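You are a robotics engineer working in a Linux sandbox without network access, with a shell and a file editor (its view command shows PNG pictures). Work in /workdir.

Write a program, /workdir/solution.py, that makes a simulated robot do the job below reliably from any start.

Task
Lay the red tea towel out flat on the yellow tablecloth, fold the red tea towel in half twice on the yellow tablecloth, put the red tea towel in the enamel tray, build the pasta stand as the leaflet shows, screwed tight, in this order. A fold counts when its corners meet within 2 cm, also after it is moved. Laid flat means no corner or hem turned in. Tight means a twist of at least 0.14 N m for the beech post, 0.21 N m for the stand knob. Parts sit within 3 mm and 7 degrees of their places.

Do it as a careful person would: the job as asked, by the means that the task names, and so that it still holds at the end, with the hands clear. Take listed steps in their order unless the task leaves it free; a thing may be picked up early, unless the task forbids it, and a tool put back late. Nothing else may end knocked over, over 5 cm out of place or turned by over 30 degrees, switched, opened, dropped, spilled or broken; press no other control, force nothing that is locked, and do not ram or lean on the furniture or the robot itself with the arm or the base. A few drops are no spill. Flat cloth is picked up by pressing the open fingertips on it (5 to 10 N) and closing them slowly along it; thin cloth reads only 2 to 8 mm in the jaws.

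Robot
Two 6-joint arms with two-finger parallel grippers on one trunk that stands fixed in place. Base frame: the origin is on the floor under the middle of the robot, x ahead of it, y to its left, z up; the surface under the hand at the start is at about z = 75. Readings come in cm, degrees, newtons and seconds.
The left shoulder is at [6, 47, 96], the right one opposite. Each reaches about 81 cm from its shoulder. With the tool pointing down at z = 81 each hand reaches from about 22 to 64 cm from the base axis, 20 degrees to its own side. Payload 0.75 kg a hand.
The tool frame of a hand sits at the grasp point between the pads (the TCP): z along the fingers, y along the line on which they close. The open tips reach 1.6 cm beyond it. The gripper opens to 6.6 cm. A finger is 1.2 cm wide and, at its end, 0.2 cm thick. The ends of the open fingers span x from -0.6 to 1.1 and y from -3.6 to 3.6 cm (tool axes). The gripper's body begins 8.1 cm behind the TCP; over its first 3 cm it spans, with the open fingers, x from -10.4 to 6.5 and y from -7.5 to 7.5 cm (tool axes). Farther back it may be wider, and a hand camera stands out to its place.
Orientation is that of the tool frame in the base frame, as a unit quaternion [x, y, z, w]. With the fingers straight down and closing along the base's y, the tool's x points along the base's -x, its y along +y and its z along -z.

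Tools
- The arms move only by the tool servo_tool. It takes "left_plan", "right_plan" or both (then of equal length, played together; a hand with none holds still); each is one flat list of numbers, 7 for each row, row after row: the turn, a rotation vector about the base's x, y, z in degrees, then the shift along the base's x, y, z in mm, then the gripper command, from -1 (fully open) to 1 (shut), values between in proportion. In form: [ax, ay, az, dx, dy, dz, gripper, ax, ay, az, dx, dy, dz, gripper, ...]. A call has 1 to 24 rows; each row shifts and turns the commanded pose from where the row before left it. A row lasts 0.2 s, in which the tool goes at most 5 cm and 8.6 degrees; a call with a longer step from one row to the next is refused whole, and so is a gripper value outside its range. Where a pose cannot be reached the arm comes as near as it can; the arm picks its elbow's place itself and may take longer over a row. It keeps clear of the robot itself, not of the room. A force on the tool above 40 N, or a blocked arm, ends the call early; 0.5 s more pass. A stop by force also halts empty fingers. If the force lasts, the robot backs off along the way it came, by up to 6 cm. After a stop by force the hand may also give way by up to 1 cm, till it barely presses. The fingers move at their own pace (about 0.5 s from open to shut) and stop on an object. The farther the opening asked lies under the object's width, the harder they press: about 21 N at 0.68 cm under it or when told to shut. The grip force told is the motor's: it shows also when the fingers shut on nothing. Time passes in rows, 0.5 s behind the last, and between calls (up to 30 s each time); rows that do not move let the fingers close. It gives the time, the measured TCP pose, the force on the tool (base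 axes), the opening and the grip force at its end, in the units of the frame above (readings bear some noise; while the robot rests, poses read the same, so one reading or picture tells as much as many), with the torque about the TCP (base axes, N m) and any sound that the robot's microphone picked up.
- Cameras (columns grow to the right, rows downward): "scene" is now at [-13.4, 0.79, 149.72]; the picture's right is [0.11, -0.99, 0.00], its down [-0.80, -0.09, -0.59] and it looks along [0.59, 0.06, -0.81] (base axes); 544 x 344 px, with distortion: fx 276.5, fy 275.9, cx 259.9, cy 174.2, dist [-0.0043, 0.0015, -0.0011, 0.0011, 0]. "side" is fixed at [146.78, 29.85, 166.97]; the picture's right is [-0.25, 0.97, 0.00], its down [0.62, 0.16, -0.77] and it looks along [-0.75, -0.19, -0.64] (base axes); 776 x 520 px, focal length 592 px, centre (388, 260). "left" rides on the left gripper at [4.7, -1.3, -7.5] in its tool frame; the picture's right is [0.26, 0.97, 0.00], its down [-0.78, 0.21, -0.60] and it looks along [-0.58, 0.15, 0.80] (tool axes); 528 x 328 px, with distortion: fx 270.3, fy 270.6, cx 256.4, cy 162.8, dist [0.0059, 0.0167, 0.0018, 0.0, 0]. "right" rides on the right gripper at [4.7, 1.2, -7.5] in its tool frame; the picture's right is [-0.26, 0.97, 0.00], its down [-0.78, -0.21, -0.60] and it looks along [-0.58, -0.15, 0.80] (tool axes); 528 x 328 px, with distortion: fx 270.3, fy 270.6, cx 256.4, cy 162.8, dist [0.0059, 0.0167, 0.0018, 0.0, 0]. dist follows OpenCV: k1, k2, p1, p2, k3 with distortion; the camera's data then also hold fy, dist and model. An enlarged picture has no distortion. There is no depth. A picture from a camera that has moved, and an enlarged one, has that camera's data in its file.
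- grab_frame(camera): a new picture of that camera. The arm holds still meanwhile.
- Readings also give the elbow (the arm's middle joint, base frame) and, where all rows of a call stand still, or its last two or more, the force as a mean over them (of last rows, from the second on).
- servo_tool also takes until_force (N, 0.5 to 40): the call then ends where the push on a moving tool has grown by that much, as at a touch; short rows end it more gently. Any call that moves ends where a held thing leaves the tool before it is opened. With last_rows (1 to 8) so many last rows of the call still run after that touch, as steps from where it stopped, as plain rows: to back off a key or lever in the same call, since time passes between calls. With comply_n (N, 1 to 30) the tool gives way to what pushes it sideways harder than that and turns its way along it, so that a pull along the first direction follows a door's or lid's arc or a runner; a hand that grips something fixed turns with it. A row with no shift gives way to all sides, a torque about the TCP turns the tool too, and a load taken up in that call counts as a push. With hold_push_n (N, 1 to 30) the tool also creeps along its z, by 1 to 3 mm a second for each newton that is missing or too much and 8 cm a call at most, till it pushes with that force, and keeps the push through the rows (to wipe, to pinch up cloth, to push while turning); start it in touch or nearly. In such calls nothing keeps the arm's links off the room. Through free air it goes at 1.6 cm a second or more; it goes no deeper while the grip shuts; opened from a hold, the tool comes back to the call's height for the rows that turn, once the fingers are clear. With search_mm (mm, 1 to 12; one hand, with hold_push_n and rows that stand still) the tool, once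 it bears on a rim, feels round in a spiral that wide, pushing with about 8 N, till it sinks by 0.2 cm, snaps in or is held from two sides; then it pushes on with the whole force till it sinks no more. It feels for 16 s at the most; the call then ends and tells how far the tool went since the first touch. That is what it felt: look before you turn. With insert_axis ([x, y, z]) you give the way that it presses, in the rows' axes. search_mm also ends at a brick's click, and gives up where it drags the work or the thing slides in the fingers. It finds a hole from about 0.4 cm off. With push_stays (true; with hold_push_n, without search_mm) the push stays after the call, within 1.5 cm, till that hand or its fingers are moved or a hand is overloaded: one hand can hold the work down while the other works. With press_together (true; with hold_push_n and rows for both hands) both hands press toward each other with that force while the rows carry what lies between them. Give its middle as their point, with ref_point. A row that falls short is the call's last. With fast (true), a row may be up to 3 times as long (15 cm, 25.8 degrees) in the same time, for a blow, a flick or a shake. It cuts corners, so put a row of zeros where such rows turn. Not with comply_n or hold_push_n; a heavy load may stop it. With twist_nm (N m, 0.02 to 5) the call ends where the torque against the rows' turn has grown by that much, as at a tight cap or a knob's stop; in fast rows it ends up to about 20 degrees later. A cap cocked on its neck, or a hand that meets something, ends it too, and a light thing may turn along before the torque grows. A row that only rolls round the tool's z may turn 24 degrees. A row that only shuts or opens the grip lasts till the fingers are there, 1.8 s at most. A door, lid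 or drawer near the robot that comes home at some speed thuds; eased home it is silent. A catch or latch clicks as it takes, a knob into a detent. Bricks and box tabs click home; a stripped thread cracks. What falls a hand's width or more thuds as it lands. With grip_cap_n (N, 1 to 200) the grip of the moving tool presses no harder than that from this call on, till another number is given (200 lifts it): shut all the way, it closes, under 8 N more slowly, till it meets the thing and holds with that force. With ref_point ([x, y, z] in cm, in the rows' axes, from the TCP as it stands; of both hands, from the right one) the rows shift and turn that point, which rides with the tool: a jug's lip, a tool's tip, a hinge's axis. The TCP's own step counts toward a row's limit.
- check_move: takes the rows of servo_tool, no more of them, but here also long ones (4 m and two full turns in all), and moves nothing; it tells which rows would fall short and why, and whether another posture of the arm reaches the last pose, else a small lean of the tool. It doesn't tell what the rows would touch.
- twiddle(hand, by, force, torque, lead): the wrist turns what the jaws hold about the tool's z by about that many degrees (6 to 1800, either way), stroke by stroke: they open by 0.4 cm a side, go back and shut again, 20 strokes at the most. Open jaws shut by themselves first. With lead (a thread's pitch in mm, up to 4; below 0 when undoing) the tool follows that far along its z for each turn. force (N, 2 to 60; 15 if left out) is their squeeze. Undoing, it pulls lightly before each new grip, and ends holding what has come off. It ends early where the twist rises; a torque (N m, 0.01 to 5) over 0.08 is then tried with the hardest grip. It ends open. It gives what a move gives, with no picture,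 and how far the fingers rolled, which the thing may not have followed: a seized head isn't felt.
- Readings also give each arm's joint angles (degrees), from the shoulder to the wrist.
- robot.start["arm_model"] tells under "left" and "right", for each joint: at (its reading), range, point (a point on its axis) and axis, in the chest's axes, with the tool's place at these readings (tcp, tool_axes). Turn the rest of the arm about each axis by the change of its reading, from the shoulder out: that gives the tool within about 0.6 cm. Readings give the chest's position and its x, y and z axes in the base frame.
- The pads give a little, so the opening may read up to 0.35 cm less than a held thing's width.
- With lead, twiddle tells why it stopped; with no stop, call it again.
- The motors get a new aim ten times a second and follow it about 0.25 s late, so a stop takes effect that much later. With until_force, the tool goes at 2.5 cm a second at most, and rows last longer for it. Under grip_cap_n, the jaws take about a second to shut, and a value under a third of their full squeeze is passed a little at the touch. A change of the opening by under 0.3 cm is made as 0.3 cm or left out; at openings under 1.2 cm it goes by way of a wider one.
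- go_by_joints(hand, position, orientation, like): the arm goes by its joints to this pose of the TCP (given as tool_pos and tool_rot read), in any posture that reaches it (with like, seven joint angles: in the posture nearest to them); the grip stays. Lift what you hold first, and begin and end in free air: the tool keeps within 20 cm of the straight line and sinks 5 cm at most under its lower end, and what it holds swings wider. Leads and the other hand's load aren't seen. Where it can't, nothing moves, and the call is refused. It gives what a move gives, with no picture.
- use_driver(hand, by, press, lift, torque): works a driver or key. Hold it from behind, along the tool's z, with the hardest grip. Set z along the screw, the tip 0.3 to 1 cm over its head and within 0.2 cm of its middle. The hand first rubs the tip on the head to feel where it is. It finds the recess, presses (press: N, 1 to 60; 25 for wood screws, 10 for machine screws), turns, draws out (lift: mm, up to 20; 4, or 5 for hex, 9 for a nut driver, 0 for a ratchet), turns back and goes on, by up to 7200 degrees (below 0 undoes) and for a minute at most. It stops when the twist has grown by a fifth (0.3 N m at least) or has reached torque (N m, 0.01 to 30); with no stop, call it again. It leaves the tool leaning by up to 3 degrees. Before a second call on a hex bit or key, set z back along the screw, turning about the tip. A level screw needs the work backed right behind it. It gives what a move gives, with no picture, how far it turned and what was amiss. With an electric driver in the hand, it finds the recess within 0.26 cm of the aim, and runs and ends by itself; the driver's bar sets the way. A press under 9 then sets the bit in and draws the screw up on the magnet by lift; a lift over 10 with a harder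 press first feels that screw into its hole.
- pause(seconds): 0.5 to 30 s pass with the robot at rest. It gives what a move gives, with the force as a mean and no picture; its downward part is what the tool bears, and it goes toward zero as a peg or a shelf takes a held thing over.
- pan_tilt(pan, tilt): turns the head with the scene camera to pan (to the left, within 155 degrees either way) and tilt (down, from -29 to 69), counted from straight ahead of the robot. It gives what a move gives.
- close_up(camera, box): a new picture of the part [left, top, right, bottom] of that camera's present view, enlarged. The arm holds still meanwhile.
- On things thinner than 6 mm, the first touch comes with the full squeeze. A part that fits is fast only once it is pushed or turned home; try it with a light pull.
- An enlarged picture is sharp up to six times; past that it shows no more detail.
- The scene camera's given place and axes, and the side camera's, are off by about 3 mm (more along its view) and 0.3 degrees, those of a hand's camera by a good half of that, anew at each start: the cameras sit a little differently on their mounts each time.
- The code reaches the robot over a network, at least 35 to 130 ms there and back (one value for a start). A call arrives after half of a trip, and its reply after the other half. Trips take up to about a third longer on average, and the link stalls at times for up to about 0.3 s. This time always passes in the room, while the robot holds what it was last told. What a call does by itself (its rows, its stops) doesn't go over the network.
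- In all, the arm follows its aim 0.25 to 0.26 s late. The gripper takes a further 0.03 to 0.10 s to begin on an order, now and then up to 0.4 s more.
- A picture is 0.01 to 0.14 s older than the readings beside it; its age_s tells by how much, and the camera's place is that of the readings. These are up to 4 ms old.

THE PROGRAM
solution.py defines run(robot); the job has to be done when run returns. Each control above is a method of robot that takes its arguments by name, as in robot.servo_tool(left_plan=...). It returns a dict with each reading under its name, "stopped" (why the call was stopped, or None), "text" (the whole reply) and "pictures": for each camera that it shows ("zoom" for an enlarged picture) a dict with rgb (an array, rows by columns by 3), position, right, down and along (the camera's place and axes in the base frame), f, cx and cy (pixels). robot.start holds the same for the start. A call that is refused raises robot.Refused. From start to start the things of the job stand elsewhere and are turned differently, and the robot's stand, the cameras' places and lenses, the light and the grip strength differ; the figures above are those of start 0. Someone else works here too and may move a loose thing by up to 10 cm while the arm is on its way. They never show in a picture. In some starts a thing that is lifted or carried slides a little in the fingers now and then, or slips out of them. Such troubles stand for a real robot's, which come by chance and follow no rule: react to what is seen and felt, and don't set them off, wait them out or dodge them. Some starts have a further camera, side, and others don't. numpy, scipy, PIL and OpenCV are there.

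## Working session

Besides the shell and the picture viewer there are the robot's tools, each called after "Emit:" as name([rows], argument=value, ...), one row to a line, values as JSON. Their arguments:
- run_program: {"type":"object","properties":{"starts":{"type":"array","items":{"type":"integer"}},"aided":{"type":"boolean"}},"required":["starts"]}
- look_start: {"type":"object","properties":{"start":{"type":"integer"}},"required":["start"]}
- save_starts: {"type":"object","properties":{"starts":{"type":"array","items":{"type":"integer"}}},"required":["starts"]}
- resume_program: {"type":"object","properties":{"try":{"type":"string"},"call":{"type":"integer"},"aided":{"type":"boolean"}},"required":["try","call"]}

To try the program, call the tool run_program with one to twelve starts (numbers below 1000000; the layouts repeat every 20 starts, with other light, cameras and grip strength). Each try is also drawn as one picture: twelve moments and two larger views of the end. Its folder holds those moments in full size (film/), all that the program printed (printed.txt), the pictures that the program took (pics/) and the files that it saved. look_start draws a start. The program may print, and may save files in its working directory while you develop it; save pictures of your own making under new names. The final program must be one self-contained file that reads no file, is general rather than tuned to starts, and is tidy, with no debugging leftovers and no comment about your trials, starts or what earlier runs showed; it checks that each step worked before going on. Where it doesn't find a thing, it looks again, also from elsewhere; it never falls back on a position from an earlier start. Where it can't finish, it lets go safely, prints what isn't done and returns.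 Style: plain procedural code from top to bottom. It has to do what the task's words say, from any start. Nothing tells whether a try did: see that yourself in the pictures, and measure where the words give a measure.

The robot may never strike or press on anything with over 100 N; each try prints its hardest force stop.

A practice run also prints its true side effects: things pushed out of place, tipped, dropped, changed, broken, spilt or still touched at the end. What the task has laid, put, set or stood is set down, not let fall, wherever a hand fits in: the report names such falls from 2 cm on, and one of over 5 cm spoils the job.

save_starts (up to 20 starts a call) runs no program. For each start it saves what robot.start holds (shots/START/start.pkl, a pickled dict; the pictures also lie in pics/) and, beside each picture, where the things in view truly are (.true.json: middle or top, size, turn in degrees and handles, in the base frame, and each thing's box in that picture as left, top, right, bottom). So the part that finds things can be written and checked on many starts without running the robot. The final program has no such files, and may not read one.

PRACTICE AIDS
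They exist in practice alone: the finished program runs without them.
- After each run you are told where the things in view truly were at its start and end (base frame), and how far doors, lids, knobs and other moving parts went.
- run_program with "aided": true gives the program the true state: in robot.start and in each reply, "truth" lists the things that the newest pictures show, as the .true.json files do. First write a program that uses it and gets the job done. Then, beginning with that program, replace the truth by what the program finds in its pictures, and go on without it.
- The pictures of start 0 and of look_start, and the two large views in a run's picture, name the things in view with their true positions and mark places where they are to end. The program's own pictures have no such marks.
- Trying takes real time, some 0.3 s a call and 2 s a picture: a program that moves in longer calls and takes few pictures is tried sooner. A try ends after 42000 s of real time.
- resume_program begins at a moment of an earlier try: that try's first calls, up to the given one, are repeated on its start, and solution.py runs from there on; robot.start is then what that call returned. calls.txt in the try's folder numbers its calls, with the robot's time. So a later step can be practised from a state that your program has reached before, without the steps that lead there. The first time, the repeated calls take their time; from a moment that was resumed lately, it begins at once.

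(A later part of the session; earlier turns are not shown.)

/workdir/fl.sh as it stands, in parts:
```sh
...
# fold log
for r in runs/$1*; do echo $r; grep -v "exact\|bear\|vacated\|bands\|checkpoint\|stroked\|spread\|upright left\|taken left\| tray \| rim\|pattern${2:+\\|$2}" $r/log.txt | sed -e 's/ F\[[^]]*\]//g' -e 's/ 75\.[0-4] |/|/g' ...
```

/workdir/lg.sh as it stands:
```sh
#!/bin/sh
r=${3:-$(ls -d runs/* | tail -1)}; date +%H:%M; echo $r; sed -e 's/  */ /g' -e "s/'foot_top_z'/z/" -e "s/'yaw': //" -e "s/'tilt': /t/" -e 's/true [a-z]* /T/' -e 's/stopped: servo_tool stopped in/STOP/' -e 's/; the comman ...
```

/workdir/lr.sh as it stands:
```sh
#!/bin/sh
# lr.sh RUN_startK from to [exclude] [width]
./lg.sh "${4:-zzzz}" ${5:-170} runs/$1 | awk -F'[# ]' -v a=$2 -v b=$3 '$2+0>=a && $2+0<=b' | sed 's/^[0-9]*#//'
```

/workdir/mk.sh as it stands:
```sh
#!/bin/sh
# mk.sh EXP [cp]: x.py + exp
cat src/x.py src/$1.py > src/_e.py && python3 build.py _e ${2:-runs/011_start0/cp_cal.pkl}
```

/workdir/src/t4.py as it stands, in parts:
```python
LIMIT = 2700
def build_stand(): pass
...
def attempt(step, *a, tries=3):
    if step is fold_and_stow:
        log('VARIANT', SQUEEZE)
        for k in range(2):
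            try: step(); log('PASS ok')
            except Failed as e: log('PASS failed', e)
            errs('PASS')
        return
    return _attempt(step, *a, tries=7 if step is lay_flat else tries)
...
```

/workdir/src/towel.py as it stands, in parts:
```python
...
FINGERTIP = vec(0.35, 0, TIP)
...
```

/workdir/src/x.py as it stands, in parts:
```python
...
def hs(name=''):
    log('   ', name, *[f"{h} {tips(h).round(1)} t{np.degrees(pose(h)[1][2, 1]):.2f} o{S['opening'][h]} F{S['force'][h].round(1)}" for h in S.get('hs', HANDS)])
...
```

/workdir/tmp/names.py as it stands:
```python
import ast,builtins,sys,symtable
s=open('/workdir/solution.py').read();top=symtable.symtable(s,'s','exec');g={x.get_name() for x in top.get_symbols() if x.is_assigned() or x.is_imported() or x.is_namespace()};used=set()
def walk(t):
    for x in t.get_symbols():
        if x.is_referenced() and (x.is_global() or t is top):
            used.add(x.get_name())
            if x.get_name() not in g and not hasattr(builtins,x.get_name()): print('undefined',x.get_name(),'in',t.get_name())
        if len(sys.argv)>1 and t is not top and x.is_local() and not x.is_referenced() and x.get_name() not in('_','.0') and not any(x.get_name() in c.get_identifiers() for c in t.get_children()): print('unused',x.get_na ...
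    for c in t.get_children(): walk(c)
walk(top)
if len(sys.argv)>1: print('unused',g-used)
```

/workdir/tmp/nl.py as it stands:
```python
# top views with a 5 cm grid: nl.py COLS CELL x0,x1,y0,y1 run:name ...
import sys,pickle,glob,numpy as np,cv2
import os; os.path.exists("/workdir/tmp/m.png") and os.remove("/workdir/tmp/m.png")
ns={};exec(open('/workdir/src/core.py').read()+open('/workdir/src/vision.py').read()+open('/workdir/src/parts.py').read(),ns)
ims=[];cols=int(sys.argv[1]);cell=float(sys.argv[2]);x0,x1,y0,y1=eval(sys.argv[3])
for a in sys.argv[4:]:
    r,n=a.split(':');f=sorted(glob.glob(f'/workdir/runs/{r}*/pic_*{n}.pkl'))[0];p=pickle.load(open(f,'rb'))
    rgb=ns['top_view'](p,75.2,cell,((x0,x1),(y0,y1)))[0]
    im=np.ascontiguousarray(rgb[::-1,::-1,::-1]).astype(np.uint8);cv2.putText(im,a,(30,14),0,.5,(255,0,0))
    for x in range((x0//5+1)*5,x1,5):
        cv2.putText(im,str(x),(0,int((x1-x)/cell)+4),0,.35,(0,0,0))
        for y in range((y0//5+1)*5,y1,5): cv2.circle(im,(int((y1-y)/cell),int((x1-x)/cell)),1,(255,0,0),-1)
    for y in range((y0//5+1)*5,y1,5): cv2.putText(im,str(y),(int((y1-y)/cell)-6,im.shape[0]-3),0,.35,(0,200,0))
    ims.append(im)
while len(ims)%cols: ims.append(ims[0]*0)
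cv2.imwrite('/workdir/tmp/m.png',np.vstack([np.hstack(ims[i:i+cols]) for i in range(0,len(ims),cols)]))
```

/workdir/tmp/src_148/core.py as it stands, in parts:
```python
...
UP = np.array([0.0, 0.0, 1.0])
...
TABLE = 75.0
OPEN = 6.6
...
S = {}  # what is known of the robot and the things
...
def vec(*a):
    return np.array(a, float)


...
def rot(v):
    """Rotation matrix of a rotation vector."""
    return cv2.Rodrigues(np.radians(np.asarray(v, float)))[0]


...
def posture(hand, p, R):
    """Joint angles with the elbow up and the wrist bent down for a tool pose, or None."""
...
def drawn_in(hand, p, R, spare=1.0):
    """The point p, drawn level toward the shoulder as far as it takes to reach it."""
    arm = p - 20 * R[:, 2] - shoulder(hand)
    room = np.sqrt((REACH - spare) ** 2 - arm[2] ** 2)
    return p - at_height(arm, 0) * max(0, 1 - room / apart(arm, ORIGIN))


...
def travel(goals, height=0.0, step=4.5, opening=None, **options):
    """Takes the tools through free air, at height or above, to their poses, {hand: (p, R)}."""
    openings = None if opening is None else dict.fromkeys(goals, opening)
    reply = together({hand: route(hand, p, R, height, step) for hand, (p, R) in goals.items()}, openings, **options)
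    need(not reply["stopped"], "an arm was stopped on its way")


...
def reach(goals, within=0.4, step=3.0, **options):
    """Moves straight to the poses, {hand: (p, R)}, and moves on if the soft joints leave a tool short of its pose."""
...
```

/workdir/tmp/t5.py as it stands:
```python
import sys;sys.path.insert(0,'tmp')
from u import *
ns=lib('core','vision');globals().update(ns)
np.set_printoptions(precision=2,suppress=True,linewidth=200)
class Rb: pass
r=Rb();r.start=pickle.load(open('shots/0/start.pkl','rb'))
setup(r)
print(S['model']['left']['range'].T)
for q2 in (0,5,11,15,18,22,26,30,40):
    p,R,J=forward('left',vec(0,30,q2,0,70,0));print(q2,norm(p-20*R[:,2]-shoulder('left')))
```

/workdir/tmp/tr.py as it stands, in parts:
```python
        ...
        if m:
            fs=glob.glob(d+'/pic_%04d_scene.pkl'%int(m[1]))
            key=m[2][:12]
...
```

View /workdir/tmp/m.png

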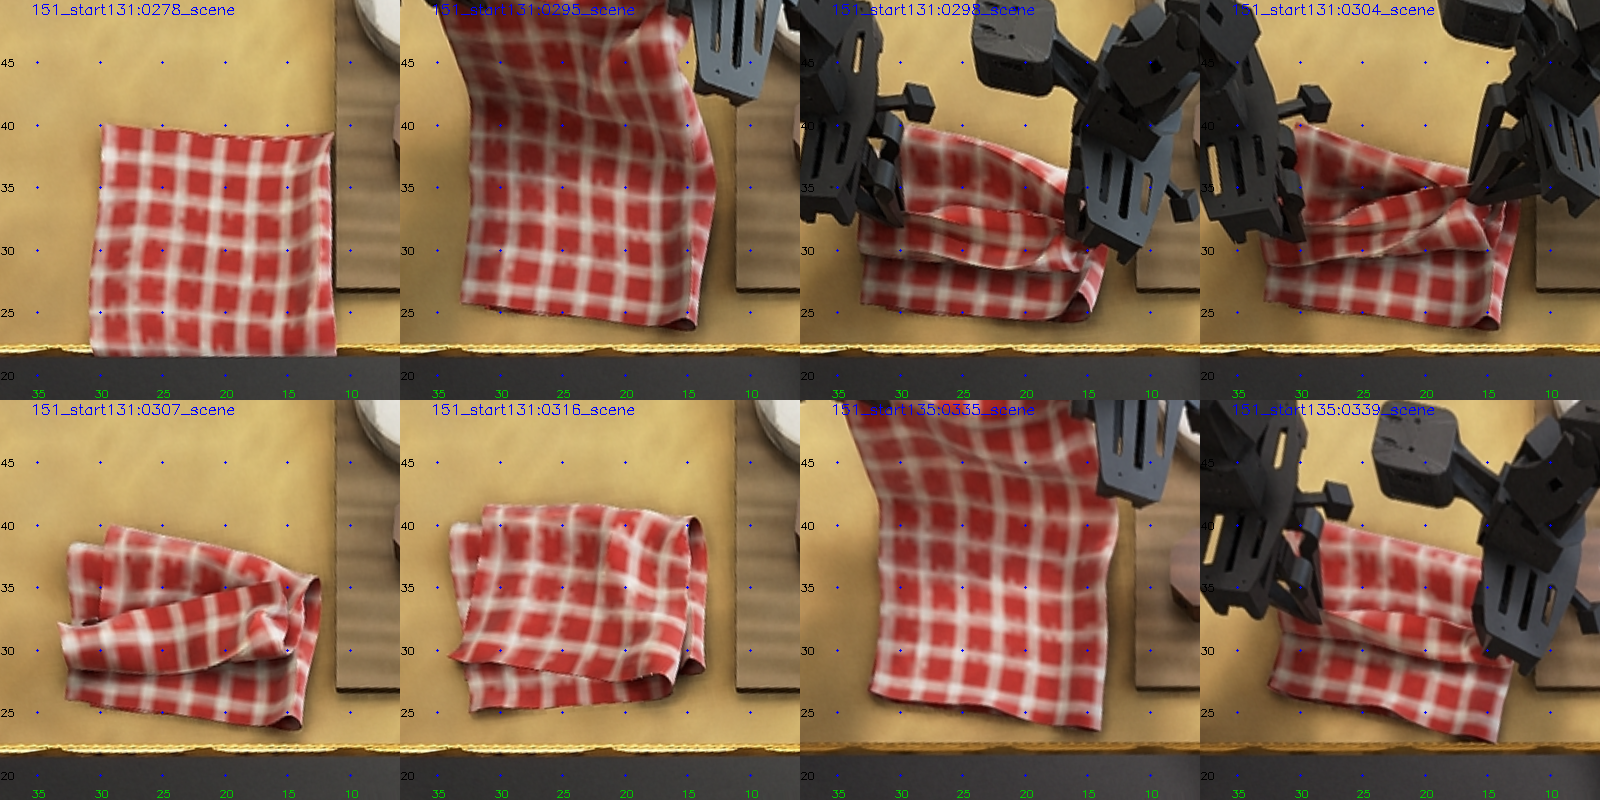

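```bash
cd /workdir; for s in 132 133 160 136; do echo == $s; a=$(grep -m1 "PASS" runs/151_start$s/log.txt | sed 's/.*#\([0-9]*\) .*/\1/'); ./lr.sh 151_start$s $a 2000 | grep -E "rope|AGAIN|flat\?|PASS|hang left|pinched" | sed -e 's/ F\[[^]]*\]//g' -e 's/ t-\?[0-9.]*//g' | awk '/rope/{printf "%s:rope%s ", $1, $7; next} {print}' | cut -c1-260 | head -24; done
```

```text
== 132
241 PASS failedhe left arm does not reach [55.0, 28.0, 96.0]
241 ERR PASS W0.9 01:0.8(0.4,-0.5,-0.5) 32:0.9(0.4,-0.3,-0.7)
253:ropeo0.3 269:ropeo0.41 284:ropeo0.35 298:ropeo0.2 303:ropeo0.2 308:ropeo0.2 313:ropeo0.19 322 pinched left [65.4 17.3 76.1] o0.19 right [30.6 12.7 75.3] o0.31
336 pinched left [32.7 21.7 75.] o0.25 right [43.6 12.5 80.6] o0.3
345 hang left [25. 28.7 112.1] o0.25 right [25.6 13.9 112.3] o0.32
357 flat? [1.8 15.01 1.21 9.87] 1.6 0.49
357 AGAINheowel does not lie flat
358 flat? [1.83 14.98 1.16 9.86] 1.56 0.49
368 pinched left [31.3 29. 75.] o0.4 right [30.9 17.3 75.4] o0.32
378 hang left [25. 27.4 112.] o0.38 right [25.9 13.8 112.3] o0.32
390 flat? [0.79 16.11 1.34 10.62] 1.12 0.52
390 AGAINheowel does not lie flat
391 flat? [0.76 16.15 1.4 10.52] 1.12 0.52
400 pinched left [30.1 28.1 75.1] o0.23 right [31. 16. 75.3] o0.7
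408 hang left [25. 26.1 112.1] o0.23 right [26. 13.7 112.4] o0.31
420 flat? [0.61 13.69 0.38 7.13] 0.55 0.64
420 AGAINheowel does not lie flat
421 flat? [0.3 13.64 0.33 7.] 0.78 0.64
430 pinched left [31. 29.4 75.] o0.26 right [29.7 16.2 75.5] o0.47
440 hang left [25.1 28. 112.1] o0.26 right [26. 13.8 112.2] o0.34
453 flat? [0.49 13.4 0.08 7.52] 0.8 0.63
453 AGAINheowel does not lie flat
454 flat? [0.56 13.4 0.15 7.47] 0.77 0.63
464 pinched left [30.6 31.4 75.] o0.22 right [29.8 15.4 75.3] o0.31
== 133
213 PASS failedhe left arm does not reach [55.0, 28.0, 97.0]
213 ERR PASS W1.1 01:0.2(-0.1,-0.1,-0.2) 32:1.1(-0.3,1.0,-0.4)
227:ropeo0.32 244:ropeo0.35 261:ropeo0.42 275:ropeo0.32 291:ropeo0.24 305:ropeo0.35 319:ropeo0.35 329 AGAIN no corner ofheowel came free
343:ropeo0.24 358:ropeo0.38 373:ropeo0.35 388:ropeo0.28 403:ropeo0.28 418:ropeo0.17 423:ropeo0.17 424 AGAIN no corner ofheowel came free
439:ropeo0.24 453:ropeo0.28 458:ropeo0.28 463:ropeo0.28 472 pinched left [65.6 15.9 76.3] o0.28 right [31.7 14. 75.5] o0.24
486 pinched left [33.2 24.9 75.] o0.32 right [43.2 12.9 80.1] o0.24
502 hang left [24.9 39.4 112.5] o0.32 right [25.7 14.3 111.9] o0.17
515 flat? [4.17 1.13 1.85 1.03] 1.38 0.85
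515 AGAINheowel does not lie flat
516 flat? [4.14 1.12 1.94 1.46] 9.0 0.85
544 pinched left [31.9 37.4 75.1] o0.28 right [32.6 18.2 75.7] o0.28
544 AGAINhe right arm does not reach [32.0, 18.0, 78.0]
557:ropeo0.24 573:ropeo0.17 578:ropeo0.17 583:ropeo0.17 590 pinched left [68. 10.6 76.3] o0.17 right [31.6 12.7 75.5] o0.28
595 AGAINheowel slipped from a hand
== 160
171 PASS failedhe left arm does not reach [55.0, 28.0, 96.0]
171 ERR PASS W1.2 01:0.5(0.4,-0.2,-0.3) 32:1.2(0.1,0.4,-1.1)
184:ropeo0.36 198:ropeo0.31 214:ropeo0.29 228:ropeo1.34 243:ropeo0.5 259:ropeo0.26 273:ropeo0.26 283 AGAIN no corner ofheowel came free
297:ropeo0.19 314:ropeo0.19 319:ropeo0.19 334:ropeo0.7 350:ropeo0.43 364:ropeo0.19 369:ropeo0.17 380 AGAIN a hand did not get hold ofheowel
393:ropeo0.36 407:ropeo0.41 422:ropeo0.26 437:ropeo0.36 452:ropeo0.34 467:ropeo0.36 484:ropeo1.3 494 AGAIN no corner ofheowel came free
509:ropeo0.48 524:ropeo0.34 540:ropeo0.58 554:ropeo0.24 569:ropeo0.24 584:ropeo0.34 599:ropeo0.29 609 AGAIN no corner ofheowel came free
== 136
229 PASS failedhe left arm does not reach [56.0, 29.0, 96.0]
229 ERR PASS W1.1 01:0.5(-0.2,-0.5,0.0) 32:1.1(-0.8,0.7,0.2)
242:ropeo0.35 257:ropeo0.43 273:ropeo0.97 287:ropeo0.31 302:ropeo0.59 317:ropeo0.39 332:ropeo0.27 342 AGAIN no corner ofheowel came free
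355:ropeo0.43 370:ropeo0.23 386:ropeo0.23 400:ropeo0.39 415:ropeo0.94 429:ropeo0.2 434:ropeo0.2 442 pinched left [62.7 14.8 77.] o0.2 right [29.3 14.9 75.5] o0.35
456 pinched left [31.1 25.1 75.5] o0.39 right [43.5 13. 79.] o0.27
466 hang left [24.8 35.1 112.5] o0.39 right [25.7 14.6 112.2] o0.27
479 flat? [1.87 0.3 1.2 1.25] 1.05 0.92
507 AGAIN a hand did not get hold ofheowel
510 AGAINheowel does not lie evenly
511 PASS failedheowel does not lie evenly
```

```bash
cd /workdir; ls runs/151_start160 | grep -E "pic_0(1[7-9]|2|3[0-2])" | sed 's/pic_//;s/_scene.pkl//' | tr '\n' ' '; python3 tmp/nl.py 10 0.25 16,80,4,44 $(ls runs/151_start160 | grep -E "pic_0(1[7-9]|2|3[0-2]).*scene" | sed 's/pic_/151_start160:/;s/.pkl//' | head -30)
```

```text
0170 0171 0172 0173 0175 0185 0188 0190 0199 0202 0204 0215 0218 0220 0229 0232 0234 0244 0247 0249 0260 0263 0265 0274 0277 0279 0286 0288 0298 0301 0303 0315 0320 0323 0325 
```

View /workdir/tmp/m.png

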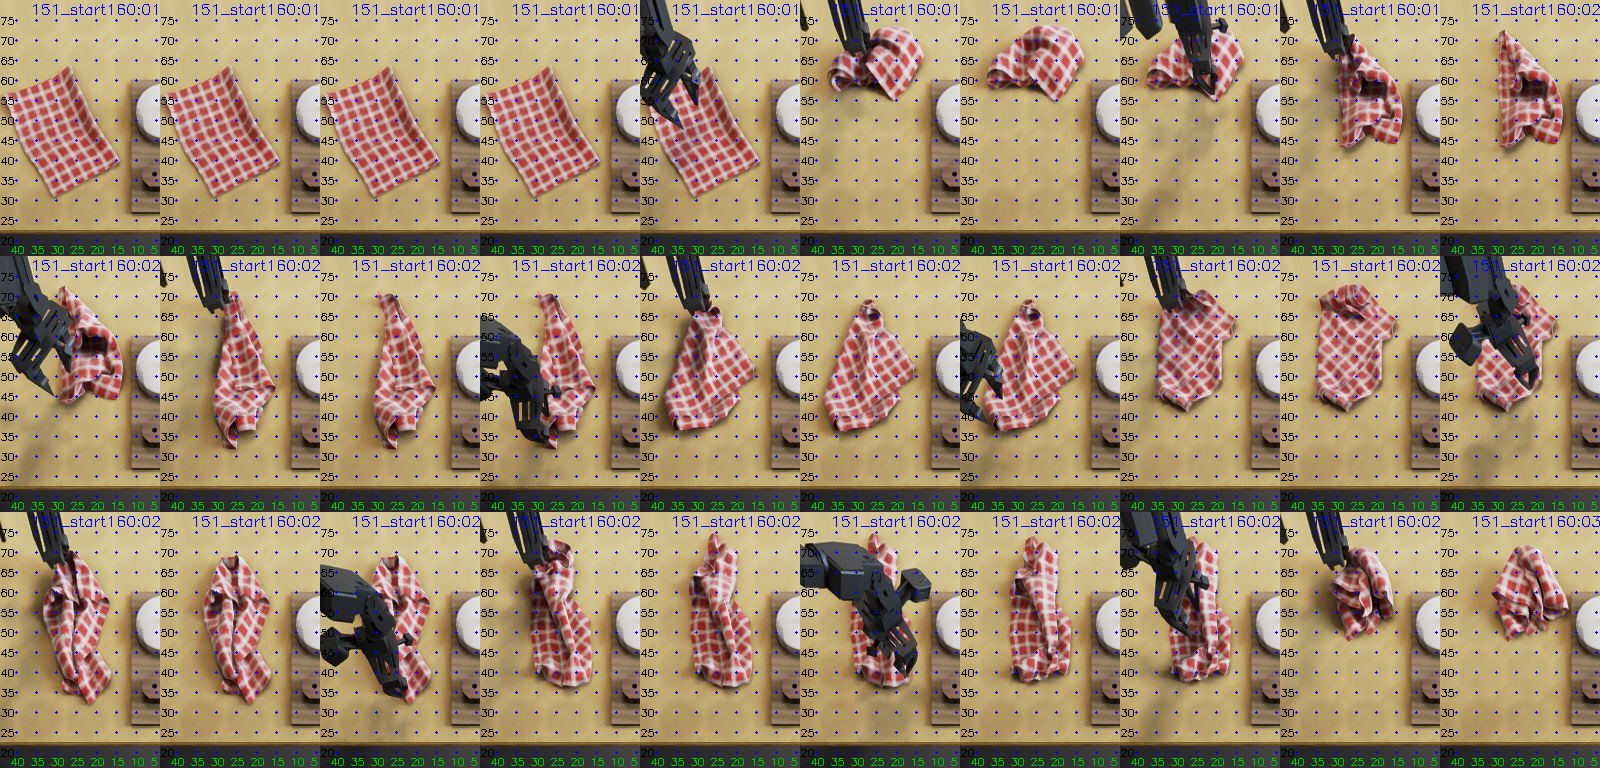

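```bash
cd /workdir
cat > tmp/e1.py <<'E'
import sys; sys.path.append('tmp'); from ed import F
with F('towel') as f:
    f.rep('''(point + 30 * UP - R @ S["mount"]["left"]["eye"], R)}''','''(drawn_in("left", point + 30 * UP - R @ S["mount"]["left"]["eye"], R, 2), R)}''')
    f.rep("OVERHANG = 5.5","ROLL = 20\nOVERHANG = 4.3")
    f.rep("return vec(tip[0] + 1.6, side + 1.6, TABLE - 0.6)","return vec(tip[0] + 1.8, side + 0.5, TABLE - 0.8)")
    f.rep('''        if posture("left", point + vec(0, 1.2, -1.2) - R @ FINGERTIP, R) is not None:
            break
    travel({"left": (point + before - R @ FINGERTIP, R)}, TABLE + 16, opening=OPEN)''','''        rolled = R @ rot(-ROLL * UP)
        if posture("left", point + vec(0, 1.2, -1.2) - R @ FINGERTIP, R) is not None:
            break
    travel({"left": (point + before - rolled @ FINGERTIP, rolled)}, TABLE + 16, opening=OPEN)''')
    f.rep('''reach({"left": (point - R @ FINGERTIP, R)}, 0.3, 1.2)
    hs('round')''','''reach({"left": (point - rolled @ FINGERTIP, rolled)}, 0.3, 1.2)
    hs('round')''')
    f.rep("length / 2 - 9, length / 2 - 2)","length / 2 - 7.5, length / 2 - 2)")
E
python3 tmp/e1.py
sed -e 's/LIMIT = 2700/LIMIT = 2000/' -e 's/^SQUEEZE = .*/SQUEEZE = (8, 12)[K % 2]; ROLL = (0, 20)[K \/\/ 2 % 2]; OVERHANG = (3.8, 4.6, 4.2)[K % 3]/' -e "s/'VARIANT', SQUEEZE/'VARIANT', SQUEEZE, ROLL, OVERHANG/" -e 's/for k in range(2)/for k in range(1)/' src/t4.py > src/t5.py; ./mk.sh t5; python3 tmp/names.py | grep undefined; cat tmp/d4.py | head -60; for d in 0 -5; do python3 tmp/d4.py 0 $d | tail -8; done
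```

```text
call 52
undefined back in top
undefined p in top
undefined R in top
exec(open('/workdir/tmp/dry.py').read())
VERB=int(sys.argv[1]); DY=float(sys.argv[2])
S.update(edge=22.3,board=11.5+DY,leeway=0,stripes={1:1,2:1},reply=st)
W=dict(c=vec(40,27+DY,75),yaw=3,size=(28,19),tray=(vec(53.8,62.3+DY,75),90),g=2.0)
def look_(cam,*a,**k):
    pic=dict(whole_view(cam)); pic['covers']=[]; w,h=pic['size'].astype(int)
    P=on_level(pic,np.stack(np.meshgrid(np.arange(w),np.arange(h)),-1).astype(float),75.2)
    im=np.zeros((h,w,3)); im[:]=(120,115,110); im[(P[...,0]>22.3)&(P[...,1]<75.6+DY)]=(220,195,125)
    L=(P-W['c'])@rot(W['yaw']*UP); on=(abs(L[...,:2])<vec(*W['size'])/2).all(-1)
    n=(((L[...,0]+W['size'][0]/2-W['g']+.75)%3<1.5)*1.+((W['size'][1]/2-L[...,1]-W['g']+.75)%3<1.5))[...,None]
    im[on]=(vec(225,200,185)+n*vec(-12,-60,-57))[on]; pic['rgb']=im.astype(np.uint8)
    return {k:v for k,v in pic.items() if not isinstance(k,tuple)}
no=lambda *a,**k:0
_st=stroke
def stroke_(path,turn=0):
    _st(path,turn); W['c']=path[-1]+rot(turn*UP)@(W['c']-path[0]); W['yaw']+=turn
_jog=jog
def jog_(*a): _jog(*a); W['g']-=.8
_ov=ns['_see_layers']
def ov(*a): r=_ov(*a); print('overlap',r); return r
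ns.update(look=look_,tw=no,errs=no,press=no,bear=no,stroke=stroke_,jog=jog_,see_layers=ov,tray_in=lambda p:W['tray'],log=print,peek=no)
park()
E=ns['_even_up']
print(E(3,0,1)); W['g']=1.5; print(E(2,1,1))
W.update(c=vec(34.5,24+DY,75),size=(14.4,19),g=2.0); print(E(3,2,2))
ns['lay_in_tray']()
W.update(c=vec(39,50+DY,75),yaw=5,size=(19,14.4),g=2.0,tray=(vec(39,50+DY,75),5)); print(E(2,1,2,0.4),in_tray())
W.update(c=vec(44,28+DY,75),yaw=5,size=(38,28),g=0); print([np.angle(stripes_along(see_towel(),k))/2/np.pi*3 for k in (1,2)])
yaw 40
tray [53.8 62.3 75. ] 90
overlap (array([46.53, 56.73, 75.4 ]), np.float64(0.9044733523496494), -0.8924981185304706)
overlap (array([46.69, 56.72, 75.4 ]), np.float64(0.904703959393229), -0.9099566095920775)
tray (array([39., 50., 75.]), 5)
in tray [9.1  7.65 0.  ]
True True
[np.float64(-1.0419643746086886), np.float64(-0.018147317091908064)]
yaw 22
tray [53.8 57.3 75. ] 90
overlap (array([46.54, 51.71, 75.4 ]), np.float64(0.902206507746732), -0.8952160401757308)
overlap (array([46.71, 51.71, 75.4 ]), np.float64(0.9056921958524563), -0.9118831243461862)
tray (array([39., 45., 75.]), 5)
in tray [9.2  7.56 0.  ]
True True
[np.float64(-1.0529028632185486), np.float64(-0.034915071170853795)]
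```

```bash
cd /workdir; sed -i 's/^park()/park(); ns["ROLL"]=20; W.update(c=vec(47,28.5+DY,75),yaw=27)/' tmp/d4.py; for d in 0 -5 5; do python3 tmp/d4.py 0 $d 2>&1 | grep -v overlap | tail -8; done
```

```text
vacated 0.0
overhang 75.7 tip [29.43 79.47 75.  ] yaw 69.27057353259319 [-0.05  0.04  0.  ]
yaw 40
tray [53.8 62.3 75. ] 90
tray (array([39., 50., 75.]), 5)
in tray [9.1  7.65 0.  ]
True True
[np.float64(-1.0419643746086886), np.float64(-0.018147317091908064)]
vacated 0.0
overhang 70.7 tip [29.45 74.47 75.  ] yaw 69.17492960394337 [-0.06  0.04  0.  ]
yaw 22
tray [53.8 57.3 75. ] 90
tray (array([39., 45., 75.]), 5)
in tray [9.2  7.56 0.  ]
True True
[np.float64(-1.0529028632185486), np.float64(-0.034915071170853795)]
vacated 0.0
overhang 80.7 tip [29.33 84.6  75.  ] yaw 69.71324647759589 [ 0.02 -0.1   0.  ]
yaw 56
tray [53.8 67.3 75. ] 90
tray (array([39., 55., 75.]), 5)
in tray [9.28 7.7  0.  ]
True True
[np.float64(-1.0433488781680782), np.float64(0.008654154558559108)]
```

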